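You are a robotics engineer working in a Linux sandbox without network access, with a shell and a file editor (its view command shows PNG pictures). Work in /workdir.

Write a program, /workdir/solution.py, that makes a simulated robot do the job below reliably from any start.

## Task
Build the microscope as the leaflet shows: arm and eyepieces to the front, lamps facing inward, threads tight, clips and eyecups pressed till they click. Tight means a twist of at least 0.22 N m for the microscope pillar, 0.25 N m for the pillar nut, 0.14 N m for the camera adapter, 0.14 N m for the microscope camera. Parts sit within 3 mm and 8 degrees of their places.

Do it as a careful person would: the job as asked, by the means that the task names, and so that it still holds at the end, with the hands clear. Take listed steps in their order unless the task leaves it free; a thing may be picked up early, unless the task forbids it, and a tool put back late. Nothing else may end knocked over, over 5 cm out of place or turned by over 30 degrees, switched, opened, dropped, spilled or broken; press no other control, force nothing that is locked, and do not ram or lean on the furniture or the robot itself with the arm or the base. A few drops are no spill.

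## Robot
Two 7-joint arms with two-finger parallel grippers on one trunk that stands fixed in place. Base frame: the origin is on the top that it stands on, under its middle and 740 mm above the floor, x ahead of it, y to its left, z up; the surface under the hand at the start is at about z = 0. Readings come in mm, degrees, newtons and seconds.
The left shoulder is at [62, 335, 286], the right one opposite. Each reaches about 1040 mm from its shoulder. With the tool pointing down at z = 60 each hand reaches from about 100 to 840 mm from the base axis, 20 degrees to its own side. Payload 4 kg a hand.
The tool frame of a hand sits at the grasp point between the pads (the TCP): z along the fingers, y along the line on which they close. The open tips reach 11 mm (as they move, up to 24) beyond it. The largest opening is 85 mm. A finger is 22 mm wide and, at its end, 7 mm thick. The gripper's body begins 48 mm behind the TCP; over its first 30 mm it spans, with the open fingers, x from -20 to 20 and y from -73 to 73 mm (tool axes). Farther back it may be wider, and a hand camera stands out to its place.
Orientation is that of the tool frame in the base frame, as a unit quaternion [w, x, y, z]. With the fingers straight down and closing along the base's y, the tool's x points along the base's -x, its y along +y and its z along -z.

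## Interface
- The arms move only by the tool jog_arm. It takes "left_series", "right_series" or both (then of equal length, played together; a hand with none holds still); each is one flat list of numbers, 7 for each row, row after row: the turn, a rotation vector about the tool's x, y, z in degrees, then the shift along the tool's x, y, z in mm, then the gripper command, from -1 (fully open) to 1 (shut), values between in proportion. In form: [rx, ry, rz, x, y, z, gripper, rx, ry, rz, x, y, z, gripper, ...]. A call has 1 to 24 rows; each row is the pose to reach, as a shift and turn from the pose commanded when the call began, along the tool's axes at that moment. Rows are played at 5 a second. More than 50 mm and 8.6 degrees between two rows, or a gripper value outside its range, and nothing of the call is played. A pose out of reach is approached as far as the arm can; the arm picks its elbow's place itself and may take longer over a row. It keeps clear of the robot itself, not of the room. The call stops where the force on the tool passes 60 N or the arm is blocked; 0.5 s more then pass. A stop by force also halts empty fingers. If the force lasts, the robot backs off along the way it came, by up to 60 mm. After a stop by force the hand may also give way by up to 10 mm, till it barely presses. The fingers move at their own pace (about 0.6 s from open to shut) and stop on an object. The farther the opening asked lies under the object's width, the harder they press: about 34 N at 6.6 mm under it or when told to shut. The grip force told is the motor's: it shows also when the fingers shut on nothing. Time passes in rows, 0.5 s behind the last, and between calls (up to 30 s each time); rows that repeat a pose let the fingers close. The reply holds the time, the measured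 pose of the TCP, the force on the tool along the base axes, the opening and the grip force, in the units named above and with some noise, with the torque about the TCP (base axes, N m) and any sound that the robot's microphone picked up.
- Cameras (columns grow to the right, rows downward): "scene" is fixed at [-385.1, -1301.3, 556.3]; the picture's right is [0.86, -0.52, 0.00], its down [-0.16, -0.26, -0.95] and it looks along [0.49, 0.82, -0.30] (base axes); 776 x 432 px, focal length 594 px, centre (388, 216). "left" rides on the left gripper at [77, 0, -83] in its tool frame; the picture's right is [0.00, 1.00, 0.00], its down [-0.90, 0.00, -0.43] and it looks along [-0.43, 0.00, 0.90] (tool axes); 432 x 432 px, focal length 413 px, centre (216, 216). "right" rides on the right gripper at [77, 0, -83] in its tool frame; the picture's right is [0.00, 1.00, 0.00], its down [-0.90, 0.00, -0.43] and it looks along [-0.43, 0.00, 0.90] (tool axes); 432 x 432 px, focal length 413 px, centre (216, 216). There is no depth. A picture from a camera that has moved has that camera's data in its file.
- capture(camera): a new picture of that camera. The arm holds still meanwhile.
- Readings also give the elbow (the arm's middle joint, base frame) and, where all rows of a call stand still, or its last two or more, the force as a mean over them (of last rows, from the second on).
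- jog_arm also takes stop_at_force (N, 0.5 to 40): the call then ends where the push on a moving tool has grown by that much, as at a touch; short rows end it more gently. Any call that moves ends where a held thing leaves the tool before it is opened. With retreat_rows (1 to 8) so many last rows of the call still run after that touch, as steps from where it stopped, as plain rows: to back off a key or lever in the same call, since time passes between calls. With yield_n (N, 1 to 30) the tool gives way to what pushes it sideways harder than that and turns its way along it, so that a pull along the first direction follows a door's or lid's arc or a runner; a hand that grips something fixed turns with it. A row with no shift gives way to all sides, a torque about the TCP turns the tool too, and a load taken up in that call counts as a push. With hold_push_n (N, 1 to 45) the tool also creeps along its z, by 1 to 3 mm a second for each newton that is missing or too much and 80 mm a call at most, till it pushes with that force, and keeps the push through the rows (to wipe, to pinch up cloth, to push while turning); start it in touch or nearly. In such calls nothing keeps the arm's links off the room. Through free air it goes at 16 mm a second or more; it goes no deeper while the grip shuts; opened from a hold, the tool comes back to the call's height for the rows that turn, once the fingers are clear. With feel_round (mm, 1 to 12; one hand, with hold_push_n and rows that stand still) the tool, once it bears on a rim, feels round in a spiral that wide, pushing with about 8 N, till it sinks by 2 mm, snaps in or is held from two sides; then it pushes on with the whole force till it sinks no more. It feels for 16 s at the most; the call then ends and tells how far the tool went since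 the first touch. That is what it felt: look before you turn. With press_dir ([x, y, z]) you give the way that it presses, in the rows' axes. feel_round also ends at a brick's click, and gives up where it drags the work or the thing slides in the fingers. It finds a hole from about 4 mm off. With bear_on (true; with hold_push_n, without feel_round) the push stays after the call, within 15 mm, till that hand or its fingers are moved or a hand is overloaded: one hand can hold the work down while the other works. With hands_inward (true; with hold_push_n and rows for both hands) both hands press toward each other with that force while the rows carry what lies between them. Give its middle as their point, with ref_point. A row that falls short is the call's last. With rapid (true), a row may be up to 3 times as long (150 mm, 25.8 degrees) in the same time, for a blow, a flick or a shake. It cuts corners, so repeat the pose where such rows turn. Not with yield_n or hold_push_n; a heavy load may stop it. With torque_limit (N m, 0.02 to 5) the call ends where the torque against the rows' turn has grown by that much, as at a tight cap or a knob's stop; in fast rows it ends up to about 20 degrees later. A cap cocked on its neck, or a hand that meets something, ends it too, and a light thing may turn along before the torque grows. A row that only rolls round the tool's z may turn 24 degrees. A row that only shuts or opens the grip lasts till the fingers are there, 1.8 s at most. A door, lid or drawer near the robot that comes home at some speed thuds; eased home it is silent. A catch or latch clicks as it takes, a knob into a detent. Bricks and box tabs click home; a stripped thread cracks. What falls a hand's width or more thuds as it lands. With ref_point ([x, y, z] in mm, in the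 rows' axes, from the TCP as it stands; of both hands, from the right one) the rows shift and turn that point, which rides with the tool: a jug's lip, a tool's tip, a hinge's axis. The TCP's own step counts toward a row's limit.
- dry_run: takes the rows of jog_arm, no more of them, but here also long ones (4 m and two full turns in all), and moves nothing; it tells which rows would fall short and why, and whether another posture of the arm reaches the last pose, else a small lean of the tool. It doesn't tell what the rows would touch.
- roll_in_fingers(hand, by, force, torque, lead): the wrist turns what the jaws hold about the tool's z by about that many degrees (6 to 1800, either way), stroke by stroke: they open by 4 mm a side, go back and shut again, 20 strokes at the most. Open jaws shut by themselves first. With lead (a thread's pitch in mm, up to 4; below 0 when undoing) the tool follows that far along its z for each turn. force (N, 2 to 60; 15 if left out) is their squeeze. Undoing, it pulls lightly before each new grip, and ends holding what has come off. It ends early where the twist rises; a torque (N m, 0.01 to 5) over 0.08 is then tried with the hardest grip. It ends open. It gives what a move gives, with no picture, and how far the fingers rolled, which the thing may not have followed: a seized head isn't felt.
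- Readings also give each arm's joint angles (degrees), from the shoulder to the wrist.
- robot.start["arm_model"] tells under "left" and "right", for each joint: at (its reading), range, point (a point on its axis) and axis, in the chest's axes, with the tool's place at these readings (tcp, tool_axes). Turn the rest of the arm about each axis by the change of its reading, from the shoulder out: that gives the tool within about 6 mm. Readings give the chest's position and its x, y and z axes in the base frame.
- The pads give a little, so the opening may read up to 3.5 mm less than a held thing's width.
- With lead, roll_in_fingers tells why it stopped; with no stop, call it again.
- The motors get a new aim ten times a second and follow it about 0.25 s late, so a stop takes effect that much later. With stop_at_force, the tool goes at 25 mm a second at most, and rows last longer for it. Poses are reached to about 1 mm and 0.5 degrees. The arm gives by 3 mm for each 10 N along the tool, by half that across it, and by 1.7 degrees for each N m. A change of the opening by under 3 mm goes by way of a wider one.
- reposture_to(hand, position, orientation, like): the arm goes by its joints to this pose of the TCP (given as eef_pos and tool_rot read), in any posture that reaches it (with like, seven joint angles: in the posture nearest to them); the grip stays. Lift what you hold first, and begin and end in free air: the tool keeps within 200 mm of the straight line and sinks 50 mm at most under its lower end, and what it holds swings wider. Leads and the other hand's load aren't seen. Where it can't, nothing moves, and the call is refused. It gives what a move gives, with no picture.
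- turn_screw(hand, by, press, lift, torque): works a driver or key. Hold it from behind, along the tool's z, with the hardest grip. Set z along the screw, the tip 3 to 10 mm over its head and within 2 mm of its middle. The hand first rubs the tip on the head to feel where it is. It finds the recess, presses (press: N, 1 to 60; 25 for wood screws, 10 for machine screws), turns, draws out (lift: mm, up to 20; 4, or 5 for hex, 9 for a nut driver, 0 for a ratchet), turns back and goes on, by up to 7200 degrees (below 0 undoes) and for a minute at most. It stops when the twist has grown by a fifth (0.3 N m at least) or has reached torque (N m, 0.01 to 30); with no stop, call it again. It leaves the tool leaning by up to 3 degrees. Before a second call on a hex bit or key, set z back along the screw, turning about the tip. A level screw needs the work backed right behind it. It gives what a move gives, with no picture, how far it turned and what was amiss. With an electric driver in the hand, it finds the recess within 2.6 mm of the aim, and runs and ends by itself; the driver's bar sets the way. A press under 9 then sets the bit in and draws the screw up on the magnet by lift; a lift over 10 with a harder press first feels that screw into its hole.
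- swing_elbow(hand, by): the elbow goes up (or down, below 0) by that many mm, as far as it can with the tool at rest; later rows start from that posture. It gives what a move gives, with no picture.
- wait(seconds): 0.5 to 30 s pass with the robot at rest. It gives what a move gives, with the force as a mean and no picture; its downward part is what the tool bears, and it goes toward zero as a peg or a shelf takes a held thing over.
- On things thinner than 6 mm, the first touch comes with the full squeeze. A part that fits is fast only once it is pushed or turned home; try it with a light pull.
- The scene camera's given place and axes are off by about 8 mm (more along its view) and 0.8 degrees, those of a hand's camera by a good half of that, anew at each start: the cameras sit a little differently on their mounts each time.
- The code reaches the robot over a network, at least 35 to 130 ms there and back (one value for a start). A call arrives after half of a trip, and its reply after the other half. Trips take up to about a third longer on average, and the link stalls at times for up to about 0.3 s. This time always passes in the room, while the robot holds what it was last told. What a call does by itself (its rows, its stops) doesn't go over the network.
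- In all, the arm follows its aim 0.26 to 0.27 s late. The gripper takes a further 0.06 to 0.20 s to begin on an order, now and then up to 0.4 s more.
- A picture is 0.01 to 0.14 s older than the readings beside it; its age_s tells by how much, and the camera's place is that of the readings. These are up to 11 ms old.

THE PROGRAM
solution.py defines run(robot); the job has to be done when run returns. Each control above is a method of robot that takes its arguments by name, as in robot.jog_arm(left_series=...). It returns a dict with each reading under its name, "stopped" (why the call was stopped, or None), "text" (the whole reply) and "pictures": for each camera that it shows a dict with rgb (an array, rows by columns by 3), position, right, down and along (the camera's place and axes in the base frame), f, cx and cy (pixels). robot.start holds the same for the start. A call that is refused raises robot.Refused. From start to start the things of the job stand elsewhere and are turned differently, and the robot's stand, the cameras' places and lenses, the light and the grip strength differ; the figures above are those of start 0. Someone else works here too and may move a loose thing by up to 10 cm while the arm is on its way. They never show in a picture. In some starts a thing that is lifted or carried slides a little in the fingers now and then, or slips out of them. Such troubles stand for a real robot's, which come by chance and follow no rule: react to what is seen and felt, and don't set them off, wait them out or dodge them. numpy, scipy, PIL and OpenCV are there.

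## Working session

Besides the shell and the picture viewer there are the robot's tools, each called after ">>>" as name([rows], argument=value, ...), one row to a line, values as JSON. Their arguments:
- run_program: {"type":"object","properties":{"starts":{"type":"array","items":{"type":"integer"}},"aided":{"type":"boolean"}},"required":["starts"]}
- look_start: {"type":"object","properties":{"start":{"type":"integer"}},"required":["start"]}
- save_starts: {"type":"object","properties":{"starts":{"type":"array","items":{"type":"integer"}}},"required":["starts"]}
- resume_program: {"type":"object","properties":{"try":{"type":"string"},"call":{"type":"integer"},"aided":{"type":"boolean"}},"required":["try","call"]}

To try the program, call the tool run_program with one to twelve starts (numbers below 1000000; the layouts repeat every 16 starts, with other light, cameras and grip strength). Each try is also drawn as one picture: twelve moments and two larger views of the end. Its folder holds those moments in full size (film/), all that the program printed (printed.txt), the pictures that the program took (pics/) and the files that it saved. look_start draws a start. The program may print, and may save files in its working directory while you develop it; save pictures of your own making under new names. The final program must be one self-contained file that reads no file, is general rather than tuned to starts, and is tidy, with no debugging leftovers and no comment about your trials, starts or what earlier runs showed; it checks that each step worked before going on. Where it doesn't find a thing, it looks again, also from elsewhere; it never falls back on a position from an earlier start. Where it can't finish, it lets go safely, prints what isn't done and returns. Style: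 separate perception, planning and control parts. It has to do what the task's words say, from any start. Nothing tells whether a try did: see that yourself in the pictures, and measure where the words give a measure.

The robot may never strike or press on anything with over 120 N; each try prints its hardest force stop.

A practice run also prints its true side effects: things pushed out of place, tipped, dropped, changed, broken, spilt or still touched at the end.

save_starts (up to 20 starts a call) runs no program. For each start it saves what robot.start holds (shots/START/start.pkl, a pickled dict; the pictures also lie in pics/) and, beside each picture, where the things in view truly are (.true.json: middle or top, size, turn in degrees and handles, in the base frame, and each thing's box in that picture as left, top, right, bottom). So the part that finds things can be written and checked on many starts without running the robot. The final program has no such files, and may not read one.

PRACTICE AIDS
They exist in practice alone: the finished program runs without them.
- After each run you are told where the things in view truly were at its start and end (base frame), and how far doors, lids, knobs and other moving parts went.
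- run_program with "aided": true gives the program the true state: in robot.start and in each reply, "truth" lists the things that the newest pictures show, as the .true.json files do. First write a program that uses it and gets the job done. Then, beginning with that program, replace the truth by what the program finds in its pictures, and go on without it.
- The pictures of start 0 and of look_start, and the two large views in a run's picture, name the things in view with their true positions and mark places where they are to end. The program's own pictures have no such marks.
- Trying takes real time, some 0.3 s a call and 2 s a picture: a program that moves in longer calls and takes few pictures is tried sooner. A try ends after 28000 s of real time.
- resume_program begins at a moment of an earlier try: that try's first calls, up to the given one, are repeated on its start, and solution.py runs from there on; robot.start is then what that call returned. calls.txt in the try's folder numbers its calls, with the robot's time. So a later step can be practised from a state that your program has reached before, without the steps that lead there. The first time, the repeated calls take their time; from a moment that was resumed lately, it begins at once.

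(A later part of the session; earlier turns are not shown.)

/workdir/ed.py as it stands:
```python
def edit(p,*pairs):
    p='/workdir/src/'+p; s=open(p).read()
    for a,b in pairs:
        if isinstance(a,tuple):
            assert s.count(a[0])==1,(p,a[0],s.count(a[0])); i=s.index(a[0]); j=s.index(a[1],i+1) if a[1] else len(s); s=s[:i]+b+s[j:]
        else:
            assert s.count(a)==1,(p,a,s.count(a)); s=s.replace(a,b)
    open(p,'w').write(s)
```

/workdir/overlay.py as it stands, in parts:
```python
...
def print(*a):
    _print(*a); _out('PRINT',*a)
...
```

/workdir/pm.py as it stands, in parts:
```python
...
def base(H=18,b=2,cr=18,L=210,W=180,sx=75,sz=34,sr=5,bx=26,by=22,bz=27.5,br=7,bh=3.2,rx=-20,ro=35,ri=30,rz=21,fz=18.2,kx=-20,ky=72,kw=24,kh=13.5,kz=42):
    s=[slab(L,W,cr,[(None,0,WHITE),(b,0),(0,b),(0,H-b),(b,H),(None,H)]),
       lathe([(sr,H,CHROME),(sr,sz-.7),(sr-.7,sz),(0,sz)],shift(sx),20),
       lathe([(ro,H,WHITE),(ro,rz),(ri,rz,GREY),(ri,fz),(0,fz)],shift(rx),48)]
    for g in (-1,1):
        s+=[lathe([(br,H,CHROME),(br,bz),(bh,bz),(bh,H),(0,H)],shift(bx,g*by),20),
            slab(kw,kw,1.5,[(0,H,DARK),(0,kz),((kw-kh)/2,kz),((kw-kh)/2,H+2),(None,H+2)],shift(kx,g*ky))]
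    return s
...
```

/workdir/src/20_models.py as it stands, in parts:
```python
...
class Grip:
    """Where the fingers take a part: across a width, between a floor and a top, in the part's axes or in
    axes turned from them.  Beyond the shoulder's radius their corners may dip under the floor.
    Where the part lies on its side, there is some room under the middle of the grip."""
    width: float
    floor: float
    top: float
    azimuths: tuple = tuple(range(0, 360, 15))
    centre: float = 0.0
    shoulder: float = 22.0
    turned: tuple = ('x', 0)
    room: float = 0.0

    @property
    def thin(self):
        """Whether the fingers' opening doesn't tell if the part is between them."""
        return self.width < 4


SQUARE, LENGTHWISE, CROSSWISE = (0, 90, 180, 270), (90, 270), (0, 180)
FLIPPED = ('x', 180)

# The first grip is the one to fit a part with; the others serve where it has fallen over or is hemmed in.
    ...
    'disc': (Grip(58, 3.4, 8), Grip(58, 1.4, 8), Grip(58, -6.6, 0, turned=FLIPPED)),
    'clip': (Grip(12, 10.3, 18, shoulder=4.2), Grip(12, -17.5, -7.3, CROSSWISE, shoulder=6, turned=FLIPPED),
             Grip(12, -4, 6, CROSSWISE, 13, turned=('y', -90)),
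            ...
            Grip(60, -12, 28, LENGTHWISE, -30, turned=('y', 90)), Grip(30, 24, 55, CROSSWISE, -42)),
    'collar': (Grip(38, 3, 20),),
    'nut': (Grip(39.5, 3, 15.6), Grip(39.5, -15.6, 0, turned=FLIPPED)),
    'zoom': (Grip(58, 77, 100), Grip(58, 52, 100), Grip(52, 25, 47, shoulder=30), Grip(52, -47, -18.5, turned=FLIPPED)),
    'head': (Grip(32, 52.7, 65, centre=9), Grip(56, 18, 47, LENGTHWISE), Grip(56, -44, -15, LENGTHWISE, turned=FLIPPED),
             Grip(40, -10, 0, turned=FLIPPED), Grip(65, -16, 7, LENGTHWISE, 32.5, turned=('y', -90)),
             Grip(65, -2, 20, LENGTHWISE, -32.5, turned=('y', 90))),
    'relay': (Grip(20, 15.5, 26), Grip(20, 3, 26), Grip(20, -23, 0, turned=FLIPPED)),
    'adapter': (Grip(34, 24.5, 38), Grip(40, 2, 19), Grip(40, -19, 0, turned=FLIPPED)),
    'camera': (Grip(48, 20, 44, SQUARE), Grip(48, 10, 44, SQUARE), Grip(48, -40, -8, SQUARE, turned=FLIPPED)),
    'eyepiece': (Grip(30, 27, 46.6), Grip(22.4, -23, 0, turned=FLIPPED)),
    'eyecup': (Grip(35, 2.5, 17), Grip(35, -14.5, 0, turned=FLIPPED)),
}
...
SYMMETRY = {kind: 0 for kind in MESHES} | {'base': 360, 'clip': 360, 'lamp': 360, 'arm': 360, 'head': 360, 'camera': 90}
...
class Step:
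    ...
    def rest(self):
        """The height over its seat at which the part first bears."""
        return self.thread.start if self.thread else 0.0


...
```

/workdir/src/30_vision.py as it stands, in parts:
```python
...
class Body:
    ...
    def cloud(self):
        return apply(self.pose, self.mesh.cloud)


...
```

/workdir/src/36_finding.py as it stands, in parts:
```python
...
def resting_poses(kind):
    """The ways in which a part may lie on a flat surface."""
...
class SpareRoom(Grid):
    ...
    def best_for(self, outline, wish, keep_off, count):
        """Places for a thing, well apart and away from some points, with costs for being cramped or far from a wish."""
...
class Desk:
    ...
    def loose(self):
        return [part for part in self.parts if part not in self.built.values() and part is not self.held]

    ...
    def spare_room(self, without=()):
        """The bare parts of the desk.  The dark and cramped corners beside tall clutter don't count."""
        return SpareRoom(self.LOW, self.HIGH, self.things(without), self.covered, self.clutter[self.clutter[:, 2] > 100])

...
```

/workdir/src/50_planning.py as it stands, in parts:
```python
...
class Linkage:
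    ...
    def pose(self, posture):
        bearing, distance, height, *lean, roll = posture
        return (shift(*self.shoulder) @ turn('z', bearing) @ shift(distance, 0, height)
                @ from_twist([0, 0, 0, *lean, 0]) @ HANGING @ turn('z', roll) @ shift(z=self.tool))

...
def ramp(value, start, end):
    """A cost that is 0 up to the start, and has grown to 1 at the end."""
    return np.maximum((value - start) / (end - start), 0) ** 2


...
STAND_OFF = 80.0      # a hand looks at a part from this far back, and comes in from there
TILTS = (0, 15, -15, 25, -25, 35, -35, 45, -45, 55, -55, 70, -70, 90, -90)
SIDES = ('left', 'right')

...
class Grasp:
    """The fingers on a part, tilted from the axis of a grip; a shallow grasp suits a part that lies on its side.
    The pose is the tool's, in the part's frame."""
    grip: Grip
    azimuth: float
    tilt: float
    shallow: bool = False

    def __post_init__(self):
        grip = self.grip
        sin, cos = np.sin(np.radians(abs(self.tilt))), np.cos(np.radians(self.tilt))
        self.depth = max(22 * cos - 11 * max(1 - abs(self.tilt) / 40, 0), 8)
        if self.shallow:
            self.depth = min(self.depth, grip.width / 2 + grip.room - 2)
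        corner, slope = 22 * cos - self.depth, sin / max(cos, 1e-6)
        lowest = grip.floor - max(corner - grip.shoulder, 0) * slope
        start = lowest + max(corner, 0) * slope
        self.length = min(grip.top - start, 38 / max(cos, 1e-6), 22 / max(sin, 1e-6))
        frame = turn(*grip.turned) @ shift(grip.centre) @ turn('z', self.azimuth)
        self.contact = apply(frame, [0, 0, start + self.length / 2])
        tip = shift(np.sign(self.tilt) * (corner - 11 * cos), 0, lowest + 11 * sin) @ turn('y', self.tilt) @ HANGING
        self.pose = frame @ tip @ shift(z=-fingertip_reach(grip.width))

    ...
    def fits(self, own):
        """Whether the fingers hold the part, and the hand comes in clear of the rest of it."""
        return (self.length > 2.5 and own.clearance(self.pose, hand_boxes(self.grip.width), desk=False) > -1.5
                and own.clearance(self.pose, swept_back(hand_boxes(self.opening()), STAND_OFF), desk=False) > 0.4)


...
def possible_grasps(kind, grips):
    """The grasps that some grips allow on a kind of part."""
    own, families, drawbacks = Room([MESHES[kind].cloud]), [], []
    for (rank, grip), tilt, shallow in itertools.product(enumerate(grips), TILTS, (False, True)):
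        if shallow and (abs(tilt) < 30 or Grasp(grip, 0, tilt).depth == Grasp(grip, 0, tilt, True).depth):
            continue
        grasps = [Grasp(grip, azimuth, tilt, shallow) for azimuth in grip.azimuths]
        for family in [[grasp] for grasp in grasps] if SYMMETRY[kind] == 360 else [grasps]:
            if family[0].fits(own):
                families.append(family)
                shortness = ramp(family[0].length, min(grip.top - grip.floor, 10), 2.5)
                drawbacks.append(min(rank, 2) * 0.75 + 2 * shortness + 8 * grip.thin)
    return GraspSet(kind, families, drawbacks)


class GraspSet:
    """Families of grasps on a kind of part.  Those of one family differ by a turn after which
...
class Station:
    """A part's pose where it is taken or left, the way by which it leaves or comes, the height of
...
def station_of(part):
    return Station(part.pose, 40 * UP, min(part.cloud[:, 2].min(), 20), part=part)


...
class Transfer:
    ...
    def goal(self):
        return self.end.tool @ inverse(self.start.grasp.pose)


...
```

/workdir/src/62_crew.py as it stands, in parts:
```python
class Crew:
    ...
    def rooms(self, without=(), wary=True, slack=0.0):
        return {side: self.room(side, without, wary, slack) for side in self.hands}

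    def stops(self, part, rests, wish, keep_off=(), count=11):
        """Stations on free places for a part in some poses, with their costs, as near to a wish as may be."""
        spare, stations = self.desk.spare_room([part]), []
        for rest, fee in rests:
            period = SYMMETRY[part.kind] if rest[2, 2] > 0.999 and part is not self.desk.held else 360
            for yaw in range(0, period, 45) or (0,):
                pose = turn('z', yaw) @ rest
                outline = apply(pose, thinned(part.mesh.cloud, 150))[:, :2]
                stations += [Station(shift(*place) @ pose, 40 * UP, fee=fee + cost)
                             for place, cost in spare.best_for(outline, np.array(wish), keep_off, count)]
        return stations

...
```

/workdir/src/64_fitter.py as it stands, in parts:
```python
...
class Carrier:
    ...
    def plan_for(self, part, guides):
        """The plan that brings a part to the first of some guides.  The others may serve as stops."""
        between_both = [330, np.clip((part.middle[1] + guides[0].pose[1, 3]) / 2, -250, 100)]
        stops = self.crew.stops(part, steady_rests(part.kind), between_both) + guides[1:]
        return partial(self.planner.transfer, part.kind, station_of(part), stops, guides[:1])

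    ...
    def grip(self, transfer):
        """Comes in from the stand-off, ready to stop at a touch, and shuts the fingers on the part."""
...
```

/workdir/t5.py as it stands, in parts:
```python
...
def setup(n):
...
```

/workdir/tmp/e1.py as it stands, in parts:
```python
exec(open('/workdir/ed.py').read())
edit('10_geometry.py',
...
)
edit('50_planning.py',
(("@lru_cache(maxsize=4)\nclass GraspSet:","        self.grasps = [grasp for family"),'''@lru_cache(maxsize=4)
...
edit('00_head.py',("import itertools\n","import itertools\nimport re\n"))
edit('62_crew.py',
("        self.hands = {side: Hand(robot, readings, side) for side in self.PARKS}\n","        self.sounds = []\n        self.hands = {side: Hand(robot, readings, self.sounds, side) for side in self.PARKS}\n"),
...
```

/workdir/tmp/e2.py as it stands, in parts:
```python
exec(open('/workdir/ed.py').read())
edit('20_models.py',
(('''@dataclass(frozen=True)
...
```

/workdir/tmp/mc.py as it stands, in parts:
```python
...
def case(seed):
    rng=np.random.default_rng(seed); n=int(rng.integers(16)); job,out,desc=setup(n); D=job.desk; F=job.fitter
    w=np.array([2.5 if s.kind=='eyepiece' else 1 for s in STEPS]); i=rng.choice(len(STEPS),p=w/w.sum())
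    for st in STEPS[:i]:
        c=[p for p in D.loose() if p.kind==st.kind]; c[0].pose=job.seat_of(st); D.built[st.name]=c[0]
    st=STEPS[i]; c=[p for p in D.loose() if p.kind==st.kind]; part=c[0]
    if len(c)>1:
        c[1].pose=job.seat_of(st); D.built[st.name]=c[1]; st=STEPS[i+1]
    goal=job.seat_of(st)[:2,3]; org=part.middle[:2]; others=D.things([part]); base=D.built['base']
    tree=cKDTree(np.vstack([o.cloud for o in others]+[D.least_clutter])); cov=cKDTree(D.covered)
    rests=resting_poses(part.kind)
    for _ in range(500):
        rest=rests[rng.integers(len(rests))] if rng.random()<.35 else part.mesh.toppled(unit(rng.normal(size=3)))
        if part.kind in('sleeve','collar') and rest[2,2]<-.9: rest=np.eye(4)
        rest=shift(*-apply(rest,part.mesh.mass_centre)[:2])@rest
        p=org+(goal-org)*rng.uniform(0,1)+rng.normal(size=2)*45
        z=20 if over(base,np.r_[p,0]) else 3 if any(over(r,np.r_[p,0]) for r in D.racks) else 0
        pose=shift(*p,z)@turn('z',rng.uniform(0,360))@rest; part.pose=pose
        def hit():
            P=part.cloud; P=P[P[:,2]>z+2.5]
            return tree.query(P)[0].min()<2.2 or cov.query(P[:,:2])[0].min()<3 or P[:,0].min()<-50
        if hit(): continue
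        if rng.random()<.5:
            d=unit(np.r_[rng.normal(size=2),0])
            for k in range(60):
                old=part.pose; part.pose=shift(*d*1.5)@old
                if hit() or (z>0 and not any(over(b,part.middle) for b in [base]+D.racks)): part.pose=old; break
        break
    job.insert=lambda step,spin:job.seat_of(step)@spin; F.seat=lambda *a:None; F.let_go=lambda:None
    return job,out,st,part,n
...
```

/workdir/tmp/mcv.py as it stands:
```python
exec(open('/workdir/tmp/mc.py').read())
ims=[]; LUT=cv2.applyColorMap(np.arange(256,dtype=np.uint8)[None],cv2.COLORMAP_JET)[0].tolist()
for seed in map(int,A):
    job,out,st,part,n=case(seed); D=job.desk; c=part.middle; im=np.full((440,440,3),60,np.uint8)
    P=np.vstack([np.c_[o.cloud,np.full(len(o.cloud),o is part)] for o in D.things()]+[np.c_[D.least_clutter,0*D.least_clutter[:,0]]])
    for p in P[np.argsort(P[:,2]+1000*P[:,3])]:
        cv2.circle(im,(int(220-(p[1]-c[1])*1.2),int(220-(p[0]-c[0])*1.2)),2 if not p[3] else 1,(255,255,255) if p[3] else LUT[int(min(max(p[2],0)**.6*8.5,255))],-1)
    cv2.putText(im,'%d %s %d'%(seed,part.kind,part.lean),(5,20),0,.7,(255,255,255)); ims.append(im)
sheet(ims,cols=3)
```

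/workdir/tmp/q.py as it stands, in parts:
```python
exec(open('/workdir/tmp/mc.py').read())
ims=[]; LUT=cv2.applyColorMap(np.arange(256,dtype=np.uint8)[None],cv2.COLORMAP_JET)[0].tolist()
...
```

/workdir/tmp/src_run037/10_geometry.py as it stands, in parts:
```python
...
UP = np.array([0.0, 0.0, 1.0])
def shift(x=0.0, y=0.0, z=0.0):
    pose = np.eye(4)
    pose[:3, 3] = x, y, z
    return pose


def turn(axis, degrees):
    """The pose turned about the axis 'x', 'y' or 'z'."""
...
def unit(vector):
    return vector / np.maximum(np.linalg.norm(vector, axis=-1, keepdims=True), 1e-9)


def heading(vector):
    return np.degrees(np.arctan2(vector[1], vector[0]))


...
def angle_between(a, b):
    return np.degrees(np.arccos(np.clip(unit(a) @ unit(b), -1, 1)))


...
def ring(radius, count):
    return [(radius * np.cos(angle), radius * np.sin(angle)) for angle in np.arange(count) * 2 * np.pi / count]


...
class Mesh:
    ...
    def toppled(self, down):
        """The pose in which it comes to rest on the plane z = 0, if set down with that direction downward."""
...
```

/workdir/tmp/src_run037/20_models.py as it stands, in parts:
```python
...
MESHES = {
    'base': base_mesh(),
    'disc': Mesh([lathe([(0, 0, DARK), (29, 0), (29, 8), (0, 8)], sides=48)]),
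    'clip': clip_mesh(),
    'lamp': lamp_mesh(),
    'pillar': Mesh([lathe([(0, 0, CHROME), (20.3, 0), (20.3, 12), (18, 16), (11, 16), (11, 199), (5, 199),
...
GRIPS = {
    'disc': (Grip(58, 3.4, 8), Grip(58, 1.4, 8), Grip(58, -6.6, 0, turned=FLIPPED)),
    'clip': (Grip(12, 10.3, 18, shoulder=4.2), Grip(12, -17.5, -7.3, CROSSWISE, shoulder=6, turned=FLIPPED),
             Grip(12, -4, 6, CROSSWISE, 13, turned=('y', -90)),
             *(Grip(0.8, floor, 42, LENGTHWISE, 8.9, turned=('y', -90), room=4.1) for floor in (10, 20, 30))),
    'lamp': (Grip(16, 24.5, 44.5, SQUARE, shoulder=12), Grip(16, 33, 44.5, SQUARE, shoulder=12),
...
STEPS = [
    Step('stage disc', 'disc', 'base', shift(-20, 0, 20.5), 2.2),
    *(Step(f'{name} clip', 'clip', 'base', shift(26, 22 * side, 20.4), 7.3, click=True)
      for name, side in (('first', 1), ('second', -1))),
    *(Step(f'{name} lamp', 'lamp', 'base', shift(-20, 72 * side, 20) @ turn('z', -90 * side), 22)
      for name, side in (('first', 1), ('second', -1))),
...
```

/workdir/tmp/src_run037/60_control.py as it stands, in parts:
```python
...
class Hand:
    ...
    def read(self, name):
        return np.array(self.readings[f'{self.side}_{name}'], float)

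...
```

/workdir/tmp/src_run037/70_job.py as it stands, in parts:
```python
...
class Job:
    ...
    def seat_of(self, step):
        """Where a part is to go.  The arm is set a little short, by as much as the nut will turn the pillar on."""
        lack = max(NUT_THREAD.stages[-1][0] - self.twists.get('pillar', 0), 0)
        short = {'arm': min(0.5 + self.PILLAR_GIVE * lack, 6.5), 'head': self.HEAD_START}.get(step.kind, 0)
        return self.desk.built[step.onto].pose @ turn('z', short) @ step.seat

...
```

View /workdir/tmp/a.png

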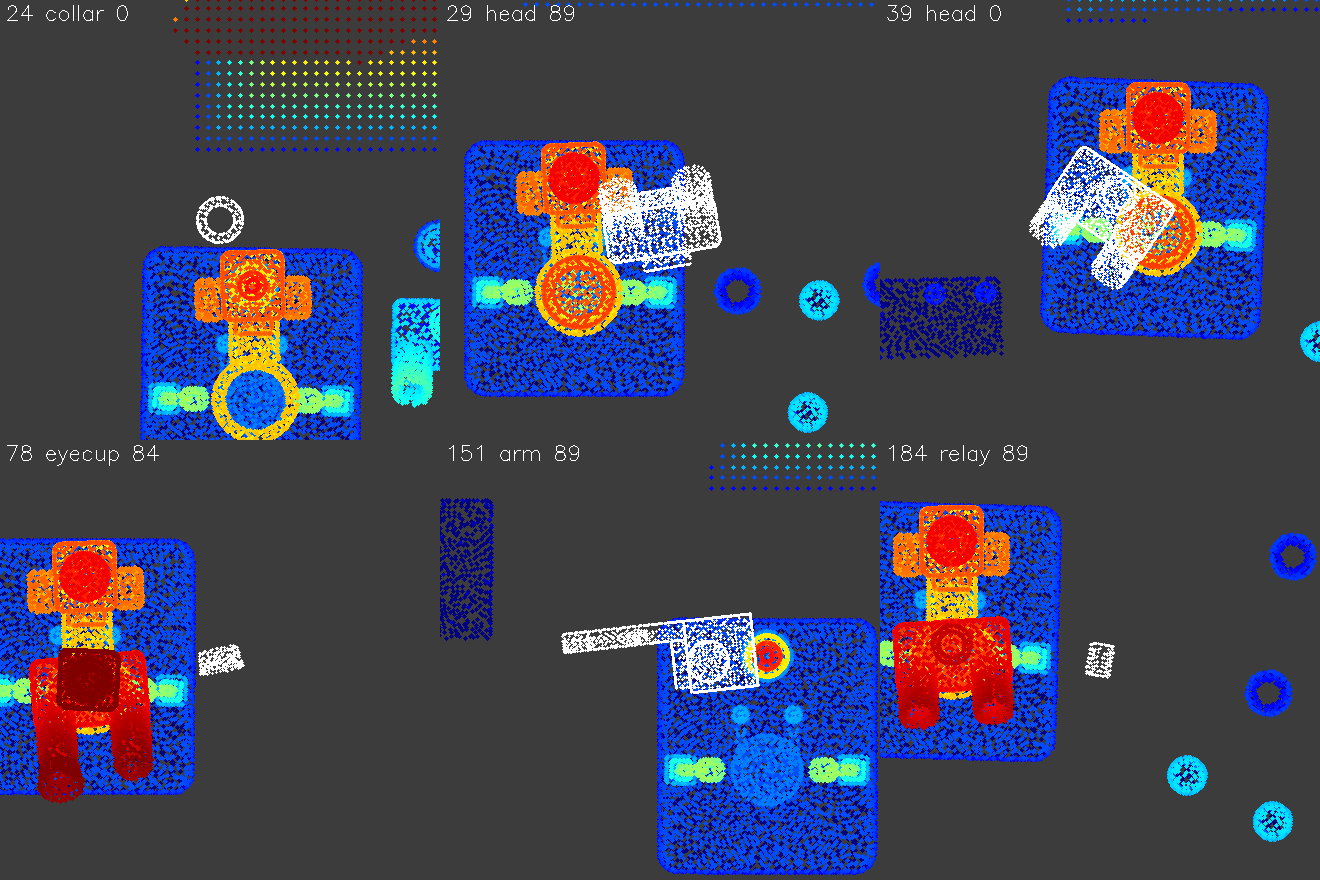

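```bash
cd /workdir && grep -n "azimuth" src/*.py | grep -v "^src/50_planning.py:\(15\|4[0-9][0-9]\)" ; cat > tmp/e.py <<'E'
exec(open('/workdir/ed.py').read())
edit('20_models.py',
("    azimuths: tuple = tuple(range(0, 360, 15))\n","    azimuths: tuple = (0,)\n"),
("    room: float = 0.0\n\n    @property\n    def thin","    room: float = 0.0\n    tilts: tuple = (0, 15, -15, 25, -25, 35, -35, 45, -45, 55, -55, 70, -70, 90, -90)\n\n    @property\n    def thin"),
("SQUARE, LENGTHWISE, CROSSWISE = (0, 90, 180, 270), (90, 270), (0, 180)\nFLIPPED = ('x', 180)\n",
'''ALL_ROUND, SQUARE, LENGTHWISE, CROSSWISE = tuple(range(0, 360, 15)), (0, 90, 180, 270), (90, 270), (0, 180)
FLIPPED = ('x', 180)


def by_the_ends(length):
    return Grip(length, -5, 10, LENGTHWISE, length / 2, turned=('y', -90), tilts=(0,))

'''),
("Grip(12, 10.3, 18, shoulder=4.2)","Grip(12, 10.3, 18, ALL_ROUND, shoulder=4.2)"),
("(Grip(38, 3, 20),)","(Grip(38, 3, 20), by_the_ends(20))"),
("Grip(39.5, -15.6, 0, turned=FLIPPED))","Grip(39.5, -15.6, 0, turned=FLIPPED), by_the_ends(20))"),
("Grip(20, -23, 0, turned=FLIPPED))","Grip(20, -23, 0, turned=FLIPPED), by_the_ends(26))"),
("Grip(40, -19, 0, turned=FLIPPED))","Grip(40, -19, 0, turned=FLIPPED), by_the_ends(44))"),
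("(Grip(48, 20, 44, SQUARE), Grip(48, 10, 44, SQUARE), Grip(48, -40, -8, SQUARE, turned=FLIPPED))","(Grip(48, 20, 44), Grip(48, 10, 44), Grip(48, -40, -8, turned=FLIPPED), by_the_ends(45))"),
("Grip(22.4, -23, 0, turned=FLIPPED))","Grip(22.4, -23, 0, turned=FLIPPED), by_the_ends(52))"),
("Grip(35, -14.5, 0, turned=FLIPPED))","Grip(35, -14.5, 0, turned=FLIPPED), by_the_ends(17))"),
)
edit('50_planning.py',
("TILTS = (0, 15, -15, 25, -25, 35, -35, 45, -45, 55, -55, 70, -70, 90, -90)\n",""),
('''    """The fingers on a part, tilted from the axis of a grip; a shallow grasp suits a part that lies on its side.
    The pose is the tool's, in the part's frame."""''','''    """The fingers on a part, tilted from the axis of a grip and spun about the part's own; a shallow grasp
    suits a part that lies on its side.  The pose is the tool's, in the part's frame."""'''),
("    shallow: bool = False\n","    shallow: bool = False\n    spin: float = 0.0\n"),
("        frame = turn(*grip.turned) @","        frame = turn('z', self.spin) @ turn(*grip.turned) @"),
(("    for (rank, grip), tilt, shallow in itertools","    return GraspSet(kind, families, drawbacks)"),
'''    for rank, grip in enumerate(grips):
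        for azimuth, tilt, shallow in itertools.product(grip.azimuths, grip.tilts, (False, True)):
            grasp = Grasp(grip, azimuth, tilt, shallow)
            needless = shallow and (abs(tilt) < 30 or grasp.depth == Grasp(grip, azimuth, tilt).depth)
            if not needless and grasp.fits(own):
                families.append([Grasp(grip, azimuth, tilt, shallow, spin) for spin in range(0, 360, SYMMETRY[kind] or 15)])
                shortness = ramp(grasp.length, min(grip.top - grip.floor, 10), 2.5)
                drawbacks.append(min(rank, 2) * 0.75 + 2 * shortness + 8 * grip.thin)
'''))
E
python3 tmp/e.py; python3 - <<'E'
s=open('/workdir/tmp/mc.py').read()
s=s.replace("pose=shift(*p,z)@turn('z',rng.uniform(0,360))@rest; part.pose=pose","roll=seed>=1000 and abs(rest[2,2])<.3 and not SYMMETRY[part.kind] and rng.random()<.6; pose=shift(*p,z)@turn('z',heading(base.pose[:3,0])+90*rng.integers(4)+rng.normal()*5-heading(rest[:3,2]) if roll else rng.uniform(0,360))@rest; part.pose=pose")
s=s.replace("        if rng.random()<.5:\n            d=unit(np.r_[rng.normal(size=2),0])\n","        if rng.random()<.5 or roll:\n            d=unit(np.r_[rng.normal(size=2),0])\n            if roll: d=unit(np.cross(pose[:3,2],UP)); d*=np.sign(d@(base.middle-part.middle))\n")
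open('/workdir/tmp/mc.py','w').write(s)
E
(OMP_NUM_THREADS=1 timeout 330 python3 tmp/mc.py s 78 184 $(seq 1000 1080) > tmp/mca.txt 2>&1 &  OMP_NUM_THREADS=1 timeout 330 python3 tmp/mc.py 1100 1180 > tmp/mcb.txt 2>&1; wait); head -2 tmp/mca.txt;  cat tmp/mca.txt tmp/mcb.txt | wc -l; cat tmp/mca.txt tmp/mcb.txt | grep 'FAIL\|Error\|!C'; echo;  cat tmp/mca.txt tmp/mcb.txt | grep eyepiece | grep -v 'lean 0'
```

```text
src/20_models.py:136:    azimuths: tuple = tuple(range(0, 360, 15))
src/50_planning.py:169:    azimuth: float
src/50_planning.py:183:        frame = turn(*grip.turned) @ shift(grip.centre) @ turn('z', self.azimuth)
src/50_planning.py:204:        grasps = [Grasp(grip, azimuth, tilt, shallow) for azimuth in grip.azimuths]
src/64_fitter.py:58:                log('not reached', transfer.side, berth is start, berth.grasp.tilt, berth.grasp.azimuth, route and hand.robot.last_text)  #DEV
78 L11 eyecup (343,-128,17) lean 84: 4s eyec* L2:0/11.5>(275,166), eyec* R0:70/2.9
184 L5 relay (322,-480,9) lean 89: 3s rela* R3:0/12.7>(260,-131), rela* L0:-70/3.8
163
1010 L11 head (308,-151,47) lean 89: 6s !C, !C, !C, head* L5:-45/11.4>(285,284), TIP, head L0:0/5.5
1032 L6 pillar (495,22,15) lean 92: 5s !C, pill* R1:70/8.0>(300,-275), pill R0:0/1.4
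1038 L7 clip (121,-379,5) lean 165: 13s !C, !C, !C, !C, !C, !C, FAIL
1041 L14 collar (416,-270,18) lean 90: 4s !C, !C, !C, !C, !C, !C, FAIL
1043 L10 clip (328,-275,5) lean 165: 11s !C, !C, !C, clip* L4:-35/13.4>(186,-228), TIP, clip* L0:90/19.4>(141,-173), clip* L0:35/11.1>(301,-51), clip* R0:0/1.7
1050 L5 sleeve (403,-470,16) lean 89: 2s !C, !C, !C, !C, !C, !C, FAIL
1055 L7 clip (180,-323,9) lean 180: 12s !C, !C, !C, clip* R1:35/13.3>(235,-161), TIP, clip* L0:-90/18.7>(263,-121), clip* L0:35/12.6>(196,-81), clip* R0:15/1.9
1067 L0 eyecup (326,-223,8) lean 180: 5s !C, !C, !C, eyec* R1:45/11.8>(159,-105), TIP, eyec* R0:90/3.3
1070 L2 eyecup (464,-29,17) lean 84: 7s !C, !C, !C, !C, !C, !C, FAIL
1074 L8 arm (477,-555,29) lean 179: 7s !C, !C, !C, head R0:0/9.8>(108,-736), arm* R3:-55/18.0>(308,-238), TIP, arm R0:0/1.9
1105 L15 head (436,-186,47) lean 89: 5s !C, !C, !C, !C, !C, !C, FAIL
1107 L12 head (344,-82,46) lean 55: 11s !C, !C, !C, head* L5:-25/11.3>(71,121), TIP, !C, !C, !C, head* L5:-45/10.2>(125,116), TIP, head L0:15/6.9
1110 L11 relay (372,-234,13) lean 180: 4s rela* L2:-45/15.4>(323,244), rela* L3:0/11.6>(323,244), rela* L3:0/11.6>(323,244), rela* L3:0/11.6>(323,244), rela* L3:0/11.6>(323,244), FAIL
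1112 L3 head (202,-639,47) lean 89: 10s !C, !C, !C, head* R2:-35/16.2>(87,-663), TIP, !C, !C, !C, head* R3:-45/27.4>(107,-135), TIP, !C, !C, !C, head* L2:-35/12.6>(122,-138), FAIL
1113 L12 clip (286,176,5) lean 165: 9s !C, !C, !C, clip* R1:-45/12.2>(146,70), TIP, clip* R0:-90/12.5>(111,178), clip* R0:35/6.5
1124 L14 nut (415,-303,10) lean 180: 11s !C, !C, !C, !C, !C, nut* R1:25/16.4>(577,-73), TIP, nut* L2:0/17.0>(200,-140), nut* L0:-45/7.9>(570,-80), nut R0:0/1.4
1144 L7 arm (441,-246,20) lean 159: 6s !C, !C, !C, arm* L3:-15/13.6>(276,-125), TIP, arm* L6:-70/19.9>(210,-125), arm* L6:-45/12.8>(188,-95), arm R0:0/1.9
1148 L0 head (229,-215,33) lean 166: 11s !C, !C, !C, head* L2:35/10.0>(272,-448), TIP, !C, !C, !C, !C, head* R5:-45/10.5>(319,-469), TIP, head R0:0/4.7
1151 L11 lamp (513,320,22) lean 100: 6s !C, !C, !C, lamp* L0:-90/10.1>(559,345), TIP, lamp* L2:90/12.5>(571,412), lamp* L0:55/4.8
1158 L10 head (305,-567,47) lean 89: 4s !C, !C, !C, head* R5:45/14.7>(118,-595), TIP, head R0:0/5.8
1159 L6 camera (509,-237,23) lean 89: 7s !C, came* R0:90/13.7>(360,-365), came* L0:55/6.7>(135,160), came R0:0/1.4
1160 L5 head (407,-407,53) lean 166: 5s !C, !C, !C, !C, !C, !C, FAIL
1165 L11 head (316,-151,47) lean 89: 4s !C, !C, !C, !C, !C, !C, FAIL
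1168 L5 head (364,-394,60) lean 0: 4s !C, !C, !C, !C, !C, !C, FAIL
1170 L9 head (430,-463,47) lean 89: 11s !C, !C, !C, adap R0:0/5.2>(330,-170), head* R2:-35/14.1>(207,-663), TIP, !C, !C, !C, head* R3:-90/26.7>(201,-616), TIP, !C, !C, !C, head* L5:35/13.2>(184,-619), FAIL
1176 L7 clip (185,-320,5) lean 165: 17s !C, !C, !C, !C, !C, clip* R1:25/16.6>(237,-163), TIP, clip* L0:90/18.2>(499,-42), clip* R0:35/11.5>(235,-155), clip* R0:15/2.0

1007 L0 eyepiece (238,-208,26) lean 180: 4s eyep* R1:55/14.1>(523,149), eyep* R0:90/3.4
1008 L5 eyepiece (164,-572,26) lean 180: 2s eyep* R1:55/14.6>(235,-727), eyep* R0:70/3.7
1023 L4 eyepiece (316,-653,14) lean 89: 3s eyep* R1:90/11.9>(463,-90), eyep* R0:70/4.0
1029 L8 eyepiece (228,-799,26) lean 180: 4s eyep* R1:55/15.3>(407,-234), eyep* R0:70/4.3
1033 L9 eyepiece (255,-365,14) lean 90: 2s eyep* R0:-70/9.9>(119,70), eyep R0:-15/2.5
1036 L6 eyepiece (310,-138,26) lean 180: 3s eyep* L1:55/13.6>(317,-384), eyep* R0:90/3.7
1040 L4 eyepiece (252,-522,26) lean 180: 4s eyep* R1:55/14.1>(482,-99), eyep* R0:70/3.5
1046 L0 eyepiece (187,-260,14) lean 90: 1s eyep* R0:-45/5.6
1054 L4 eyepiece (227,-515,14) lean 90: 4s eyep* R2:0/12.5>(436,-129), eyep* R0:70/4.0
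1063 L6 eyepiece (330,-191,14) lean 89: 1s eyep* R0:90/3.2
1068 L1 eyepiece (197,-381,26) lean 180: 4s eyep* R1:45/14.2>(280,52), eyep* R0:90/3.3
1071 L11 eyepiece (347,-138,14) lean 90: 1s eyep* R0:70/4.4
1072 L12 eyepiece (198,-122,14) lean 90: 1s eyep* R0:-90/8.1
1080 L9 eyepiece (238,-285,14) lean 90: 3s eyep* R2:0/12.7>(310,-186), eyep* L0:70/3.8
1103 L6 eyepiece (262,-310,14) lean 90: 1s eyep* R0:90/4.1
1106 L4 eyepiece (293,-641,26) lean 180: 4s eyep* R1:55/14.1>(482,-99), eyep* R0:70/3.5
1114 L2 eyepiece (249,-120,14) lean 90: 2s eyep* L2:0/12.4>(152,-39), eyep* R0:90/3.3
1117 L12 eyepiece (164,-79,14) lean 90: 2s eyep* R0:90/5.4
1118 L14 eyepiece (340,-601,14) lean 90: 1s eyep* R0:90/3.5
1119 L13 eyepiece (198,-705,14) lean 90: 1s eyep* R0:-70/3.9
1147 L4 eyepiece (202,-546,14) lean 90: 1s eyep* R0:70/4.5
1149 L15 eyepiece (288,-123,26) lean 180: 2s eyep* L1:55/14.4>(317,-459), eyep* R0:90/3.9
1153 L0 eyepiece (211,-137,14) lean 90: 2s eyep* R0:90/5.9
1155 L5 eyepiece (236,-495,26) lean 180: 5s eyep* R1:55/14.5>(94,102), eyep* R0:70/4.0
1157 L5 eyepiece (226,-458,14) lean 90: 5s eyep* R2:0/11.8>(610,37), eyep* R0:70/3.1
1161 L5 eyepiece (186,-505,14) lean 90: 1s eyep* R0:70/4.5
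```

```bash
cd /workdir && cat > tmp/e.py <<'E'
exec(open('/workdir/ed.py').read())
edit('50_planning.py',("    return Station(part.pose, 40 * UP, min(part.cloud[:, 2].min(), 20), part=part)",
"    lowest = part.cloud[:, 2].min()\n    return Station(part.pose, 40 * UP, min(lowest, 20) if lowest > 1 else 0.0, part=part)"))
edit('62_crew.py',("Station(shift(*place) @ pose, 40 * UP, fee=fee + cost)","Station(shift(*place) @ pose, 40 * UP, 0.3, fee + cost)"))
E
python3 tmp/e.py; cat > tmp/q.py <<'E'
exec(open('/workdir/tmp/mc.py').read())
for kind in A:
    job,out,desc=setup(3); D=job.desk; F=job.fitter; i=max(k for k,s in enumerate(STEPS) if s.kind==kind)
    for st in STEPS[:i]:
        c=[p for p in D.loose() if p.kind==st.kind]; c[0].pose=job.seat_of(st); D.built[st.name]=c[0]
    st=STEPS[i]; part=[p for p in D.loose() if p.kind==kind][0]; D.parts=[p for p in D.parts if p is part or p in D.built.values()]
    seat=job.seat_of(st); G=[Station(seat@turn('z',y),seat[:3,2]*(st.depth+15),fee=5.*bool(y),threaded=bool(st.thread)) for y in ((0,90,180,270) if kind=='lamp' else (0,))]
    place=D.spare_room([part]).best_for(np.array(ring(60,12)),np.array([400,-200]),(),1)[0][0]
    rng=np.random.default_rng(0); downs=[part.mesh.toppled(unit(rng.normal(size=3)))[2,:3] for _ in range(60)]
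    for rest in resting_poses(kind):
        o=[]
        for yaw in range(10,360,90):
            part.pose=shift(*place)@turn('z',yaw)@rest; t=F.plan_for(part,G)(job.crew.rooms([part])); o.append(desc(t)+('>%.0f'%angle_between(t.goal[:3,2],UP) if t.end.station.fee else '') if t else '-')
        print(kind,place,-rest[2,:3],'%.2f'%np.mean([d@rest[2,:3]>.94 for d in downs]),o,flush=True)
E
(OMP_NUM_THREADS=1 timeout 330 python3 tmp/q.py head relay nut > tmp/mca.txt 2>&1 &  OMP_NUM_THREADS=1 timeout 330 python3 tmp/q.py arm clip zoom eyecup > tmp/mcb.txt 2>&1; wait); cat tmp/mca.txt tmp/mcb.txt; cp tmp/q.py tmp/rests.py
```

```text
head [ 585. -260.] [-0. -0. -1.] 0.13 ['R0:-25/7.8', 'R0:0/5.1', 'L0:45/13.5>0', 'R0:0/5.1']
head [ 585. -260.] [-0.  1. -0.] 0.08 ['-', '-', '-', '-']
head [ 585. -260.] [-0. -1. -0.] 0.02 ['-', '-', '-', '-']
head [ 585. -260.] [ 1. -0. -0.] 0.15 ['-', 'R0:-45/13.3', 'L0:-45/20.0>0', '-']
head [ 585. -260.] [-0.83 -0.   -0.56] 0.27 ['R0:35/7.6', 'R0:70/13.7>0', '-', 'R0:0/7.2']
head [ 585. -260.] [ 0.24 -0.    0.97] 0.25 ['-', '-', '-', '-']
relay [ 585. -260.] [-0. -0. -1.] 0.13 ['R0:0/1.4', 'R0:0/1.4', 'R0:0/1.4', 'R0:0/1.4']
relay [ 585. -260.] [ 1.    0.09 -0.  ] 0.02 ['-', 'L0:70/3.7', 'R0:70/3.4', '-']
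relay [ 585. -260.] [ 0. -0.  1.] 0.15 ['-', '-', '-', '-']
nut [ 585. -260.] [-0. -0. -1.] 0.18 ['R0:0/1.8', 'R0:0/1.8', 'R0:0/1.8', 'R0:0/1.8']
nut [ 585. -260.] [ 1.    0.09 -0.  ] 0.00 ['L0:90/15.6>90', 'L0:-45/8.9>0', 'L0:-55/8.6>0', 'R0:-90/14.1>90']
nut [ 585. -260.] [ 0. -0.  1.] 0.47 ['L1:-45/16.7>90', 'L1:-45/16.7>90', 'L1:-45/16.7>90', 'L1:-45/16.7>90']
arm [ 585. -260.] [-0. -0. -1.] 0.22 ['R0:45/4.6', 'R0:-15/2.2', 'R0:0/1.8', 'R0:-15/3.7']
arm [ 585. -260.] [-0.  1. -0.] 0.05 ['R2:45/7.1', 'L2:-35/10.1>0', 'R2:-70/11.6>0', '-']
arm [ 585. -260.] [-0. -1. -0.] 0.00 ['-', 'R5:-70/13.6>90', 'R2:70/5.7', 'R2:70/4.9']
arm [ 585. -260.] [ 1. -0. -0.] 0.02 ['L4:-55/22.6>90', 'R6:-35/7.4', 'L6:55/11.2>0', 'R4:-55/21.3>90']
arm [ 585. -260.] [-0.35 -0.    0.94] 0.23 ['-', '-', 'L4:-45/31.8>90', '-']
arm [ 585. -260.] [-0.01 -0.    1.  ] 0.23 ['-', 'R4:-45/27.2>90', 'L4:-45/26.8>90', '-']
clip [ 585. -260.] [-0.21 -0.   -0.98] 0.12 ['R0:0/1.6', 'R0:15/2.1', 'R0:15/2.7', 'R0:15/2.1']
clip [ 585. -260.] [-0.05  1.   -0.  ] 0.33 ['R0:35/5.6', 'L0:35/10.3>12', 'R0:-90/12.4>90', 'R5:90/21.0>90']
clip [ 585. -260.] [-0.05 -1.   -0.  ] 0.23 ['R0:90/11.9>90', 'R5:-90/21.7>90', 'R0:90/12.3>90', 'L0:-45/5.4']
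clip [ 585. -260.] [ 0.99 -0.16 -0.  ] 0.02 ['L5:-45/23.3>90', 'L5:-55/22.9>90', 'L3:-45/11.5>12', 'L5:-55/24.4>90']
clip [ 585. -260.] [-0.25 -0.    0.97] 0.23 ['-', '-', '-', '-']
zoom [ 585. -260.] [-0. -0. -1.] 0.10 ['R0:15/1.9', 'R0:15/1.9', 'R0:15/1.9', 'R0:15/1.9']
zoom [ 585. -260.] [ 1.   -0.07 -0.06] 0.02 ['L1:90/14.4>86', 'L1:-45/4.2', 'R1:70/3.9', 'R1:90/4.3']
zoom [ 585. -260.] [ 0. -0.  1.] 0.03 ['L3:55/14.9>86', 'L3:55/14.9>86', 'L3:55/14.9>86', 'L3:55/14.9>86']
eyecup [ 585. -260.] [-0. -0. -1.] 0.20 ['R0:15/1.9', 'R0:15/1.9', 'R0:15/1.9', 'R0:15/1.9']
eyecup [ 585. -260.] [ 0.99  0.09 -0.1 ] 0.00 ['R2:0/11.9>84', 'R0:70/3.1', 'R0:70/2.4', 'R0:70/3.8']
eyecup [ 585. -260.] [ 0. -0.  1.] 0.37 ['L1:-55/14.2>84', 'L1:-55/14.2>84', 'L1:-55/14.2>84', 'L1:-55/14.2>84']
```

```bash
cd /workdir && sed -i 's/^    place=D.spare.*/    place=np.array([330,-230])/' tmp/rests.py; (OMP_NUM_THREADS=1 timeout 330 python3 tmp/rests.py head relay > tmp/mca.txt 2>&1 &  OMP_NUM_THREADS=1 timeout 330 python3 tmp/rests.py lamp camera adapter > tmp/mcb.txt 2>&1; wait); cat tmp/mca.txt tmp/mcb.txt; cat > tmp/q.py <<'E'
exec(open('/workdir/dev.py').read())
for k in ('head',):
    G=possible_grasps(k,GRIPS[k]); print(MESHES[k].mass_centre)
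    for i,g in enumerate(GRIPS[k]):
        print(i,g.width,sorted({(x.azimuth,x.tilt) for x in G.grasps if x.grip==g and x.azimuth in (0,90)}))
E
OMP_NUM_THREADS=1 python3 tmp/q.py
```

```text
head [ 330 -230] [-0. -0. -1.] 0.13 ['R0:0/4.7', 'R0:0/4.9', 'L0:0/14.1>0', 'R0:0/5.2']
head [ 330 -230] [-0.  1. -0.] 0.08 ['-', '-', '-', '-']
head [ 330 -230] [-0. -1. -0.] 0.02 ['-', '-', '-', '-']
head [ 330 -230] [ 1. -0. -0.] 0.15 ['-', '-', '-', '-']
head [ 330 -230] [-0.83 -0.   -0.56] 0.27 ['R0:55/13.0>0', 'R0:35/9.2', 'L0:55/14.8>0', 'R0:35/9.2']
head [ 330 -230] [ 0.24 -0.    0.97] 0.25 ['-', '-', '-', '-']
relay [ 330 -230] [-0. -0. -1.] 0.13 ['R0:0/1.6', 'R0:0/1.6', 'R0:0/1.6', 'R0:0/1.6']
relay [ 330 -230] [ 1.    0.09 -0.  ] 0.02 ['L0:-70/5.6', 'R0:90/6.1', 'L0:-70/4.6', 'R1:-55/9.5>0']
relay [ 330 -230] [ 0. -0.  1.] 0.15 ['-', '-', '-', '-']
lamp [ 330 -230] [ 0.92 -0.   -0.39] 0.08 ['R0:-25/5.6', 'R0:45/4.7', 'R1:70/10.4>0', 'R0:55/4.8']
lamp [ 330 -230] [-0.01  1.   -0.01] 0.35 ['R1:70/13.4>0', 'L1:70/18.7>89', 'R1:70/13.3>0', 'R3:-70/13.6>0']
lamp [ 330 -230] [-0.01 -1.   -0.01] 0.37 ['R0:-55/13.1>89', 'R0:-55/13.2>89', 'R1:70/6.8', 'R3:90/13.3>89']
camera [ 330 -230] [-0. -0. -1.] 0.13 ['R0:0/1.6', 'R0:0/1.6', 'R0:0/1.6', 'R0:0/1.6']
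camera [ 330 -230] [ 1. -0. -0.] 0.12 ['L3:0/13.2>90', 'R0:-45/9.1>0', 'L0:-70/11.6>0', 'R1:-55/9.4>0']
camera [ 330 -230] [ 0. -0.  1.] 0.27 ['L2:-45/19.6>90', 'L2:-45/19.6>90', 'L2:-45/19.6>90', 'L2:-45/19.6>90']
adapter [ 330 -230] [-0. -0. -1.] 0.13 ['R0:0/1.5', 'R0:0/1.5', 'R0:0/1.5', 'R0:0/1.5']
adapter [ 330 -230] [0.98 0.09 0.16] 0.05 ['R1:-90/15.9>99', 'R1:-55/10.1>0', 'L0:-70/9.0>0', 'R0:-70/8.5>0']
adapter [ 330 -230] [ 0. -0.  1.] 0.03 ['R2:55/18.7>99', 'R2:55/18.7>99', 'R2:55/18.7>99', 'R2:55/18.7>99']
[-4.84 -0.   33.11]
0 32 [(0, -45), (0, -35), (0, -25), (0, -15), (0, 0), (0, 15), (0, 25), (0, 35), (0, 45), (0, 55), (0, 70), (0, 90)]
1 56 []
2 56 [(90, -35), (90, -25), (90, -15), (90, 0), (90, 15), (90, 25), (90, 35)]
3 40 [(0, -90), (0, -70), (0, -55), (0, -45), (0, -35), (0, -25), (0, -15), (0, 0), (0, 15), (0, 25), (0, 35), (0, 45), (0, 55), (0, 70), (0, 90)]
4 65 []
5 65 [(90, -45), (90, -35), (90, -25), (90, -15), (90, 0), (90, 15), (90, 25), (90, 35), (90, 45)]
```

```bash
cd /workdir && cat > tmp/e.py <<'E'
exec(open('/workdir/ed.py').read())
edit('20_models.py',(("    'head': (Grip(32,","    'relay': (Grip"),
'''    'head': (Grip(32, 52.7, 65, ALL_ROUND, 9), Grip(56, -44, -15, LENGTHWISE, turned=FLIPPED),
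             Grip(40, -10, 0, ALL_ROUND, turned=FLIPPED), Grip(65, -2, 20, LENGTHWISE, -32.5, turned=('y', 90))),
'''))
E
python3 tmp/e.py; (OMP_NUM_THREADS=1 timeout 330 python3 tmp/rests.py head > tmp/mca.txt 2>&1 &  OMP_NUM_THREADS=1 timeout 330 python3 tmp/mc.py s 1110 1112 1170 1148 1107 1105 1160 1165 1038 > tmp/mcb.txt 2>&1; wait); cat tmp/mca.txt tmp/mcb.txt; OMP_NUM_THREADS=1 timeout 100 python3 tmp/mcv.py 1038 1041 1050 1070 1105 1165
```

```text
head [ 330 -230] [-0. -0. -1.] 0.13 ['R0:0/1.7', 'R0:0/1.4', 'R0:0/1.7', 'R0:0/2.3']
head [ 330 -230] [-0.  1. -0.] 0.08 ['R0:-45/12.3', 'R0:70/11.0>0', 'R1:-35/18.5>90', 'R2:70/23.8>90']
head [ 330 -230] [-0. -1. -0.] 0.02 ['R0:70/9.5', 'R0:70/9.4', 'R0:-45/8.8', 'L0:-45/13.1>0']
head [ 330 -230] [ 1. -0. -0.] 0.15 ['-', 'R2:70/30.7>90', 'R2:-70/30.9>90', '-']
head [ 330 -230] [-0.83 -0.   -0.56] 0.27 ['R0:55/3.6', 'R0:35/5.7', 'R0:35/4.1', 'R0:15/2.9']
head [ 330 -230] [ 0.24 -0.    0.97] 0.25 ['L1:-35/18.5>90', 'L1:15/20.0>90', 'R1:-35/18.5>90', 'R2:55/23.6>90']
1110 L11 relay (372,-234,13) lean 180: 8s !C, !C, !C, rela* L2:35/11.5>(253,-398), TIP, !C, !C, !C, rela* R3:0/10.3>(246,-419), TIP, !C, !C, !C, rela* L3:0/9.3>(267,-408), FAIL
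1112 L3 head (202,-639,47) lean 89: 6s head* R1:-35/19.6>(105,-114), head* R0:70/9.3
1170 L9 head (430,-463,47) lean 89: 4s head* L0:55/12.3>(89,129), head R0:0/1.6
1148 L0 head (229,-215,33) lean 166: 15s head* L1:35/20.0>(284,-444), head* R0:45/10.4
1107 L12 head (344,-82,46) lean 55: 7s head* L3:25/22.7>(580,190), head* R0:45/9.2
1105 L15 head (436,-186,47) lean 89: 5s head* L2:-55/30.9>(150,110), head* L0:-45/8.2
1160 L5 head (407,-407,53) lean 166: 21s !C, !C, !C, !C, !C, !C, head* R2:70/21.0>(181,-699), TIP, head* R0:45/7.8
1165 L11 head (316,-151,47) lean 89: 3s head* R0:-45/14.9>(270,234), head R0:0/1.5
1038 L7 clip (121,-379,5) lean 165: 11s !C, !C, !C, !C, !C, !C, FAIL
```

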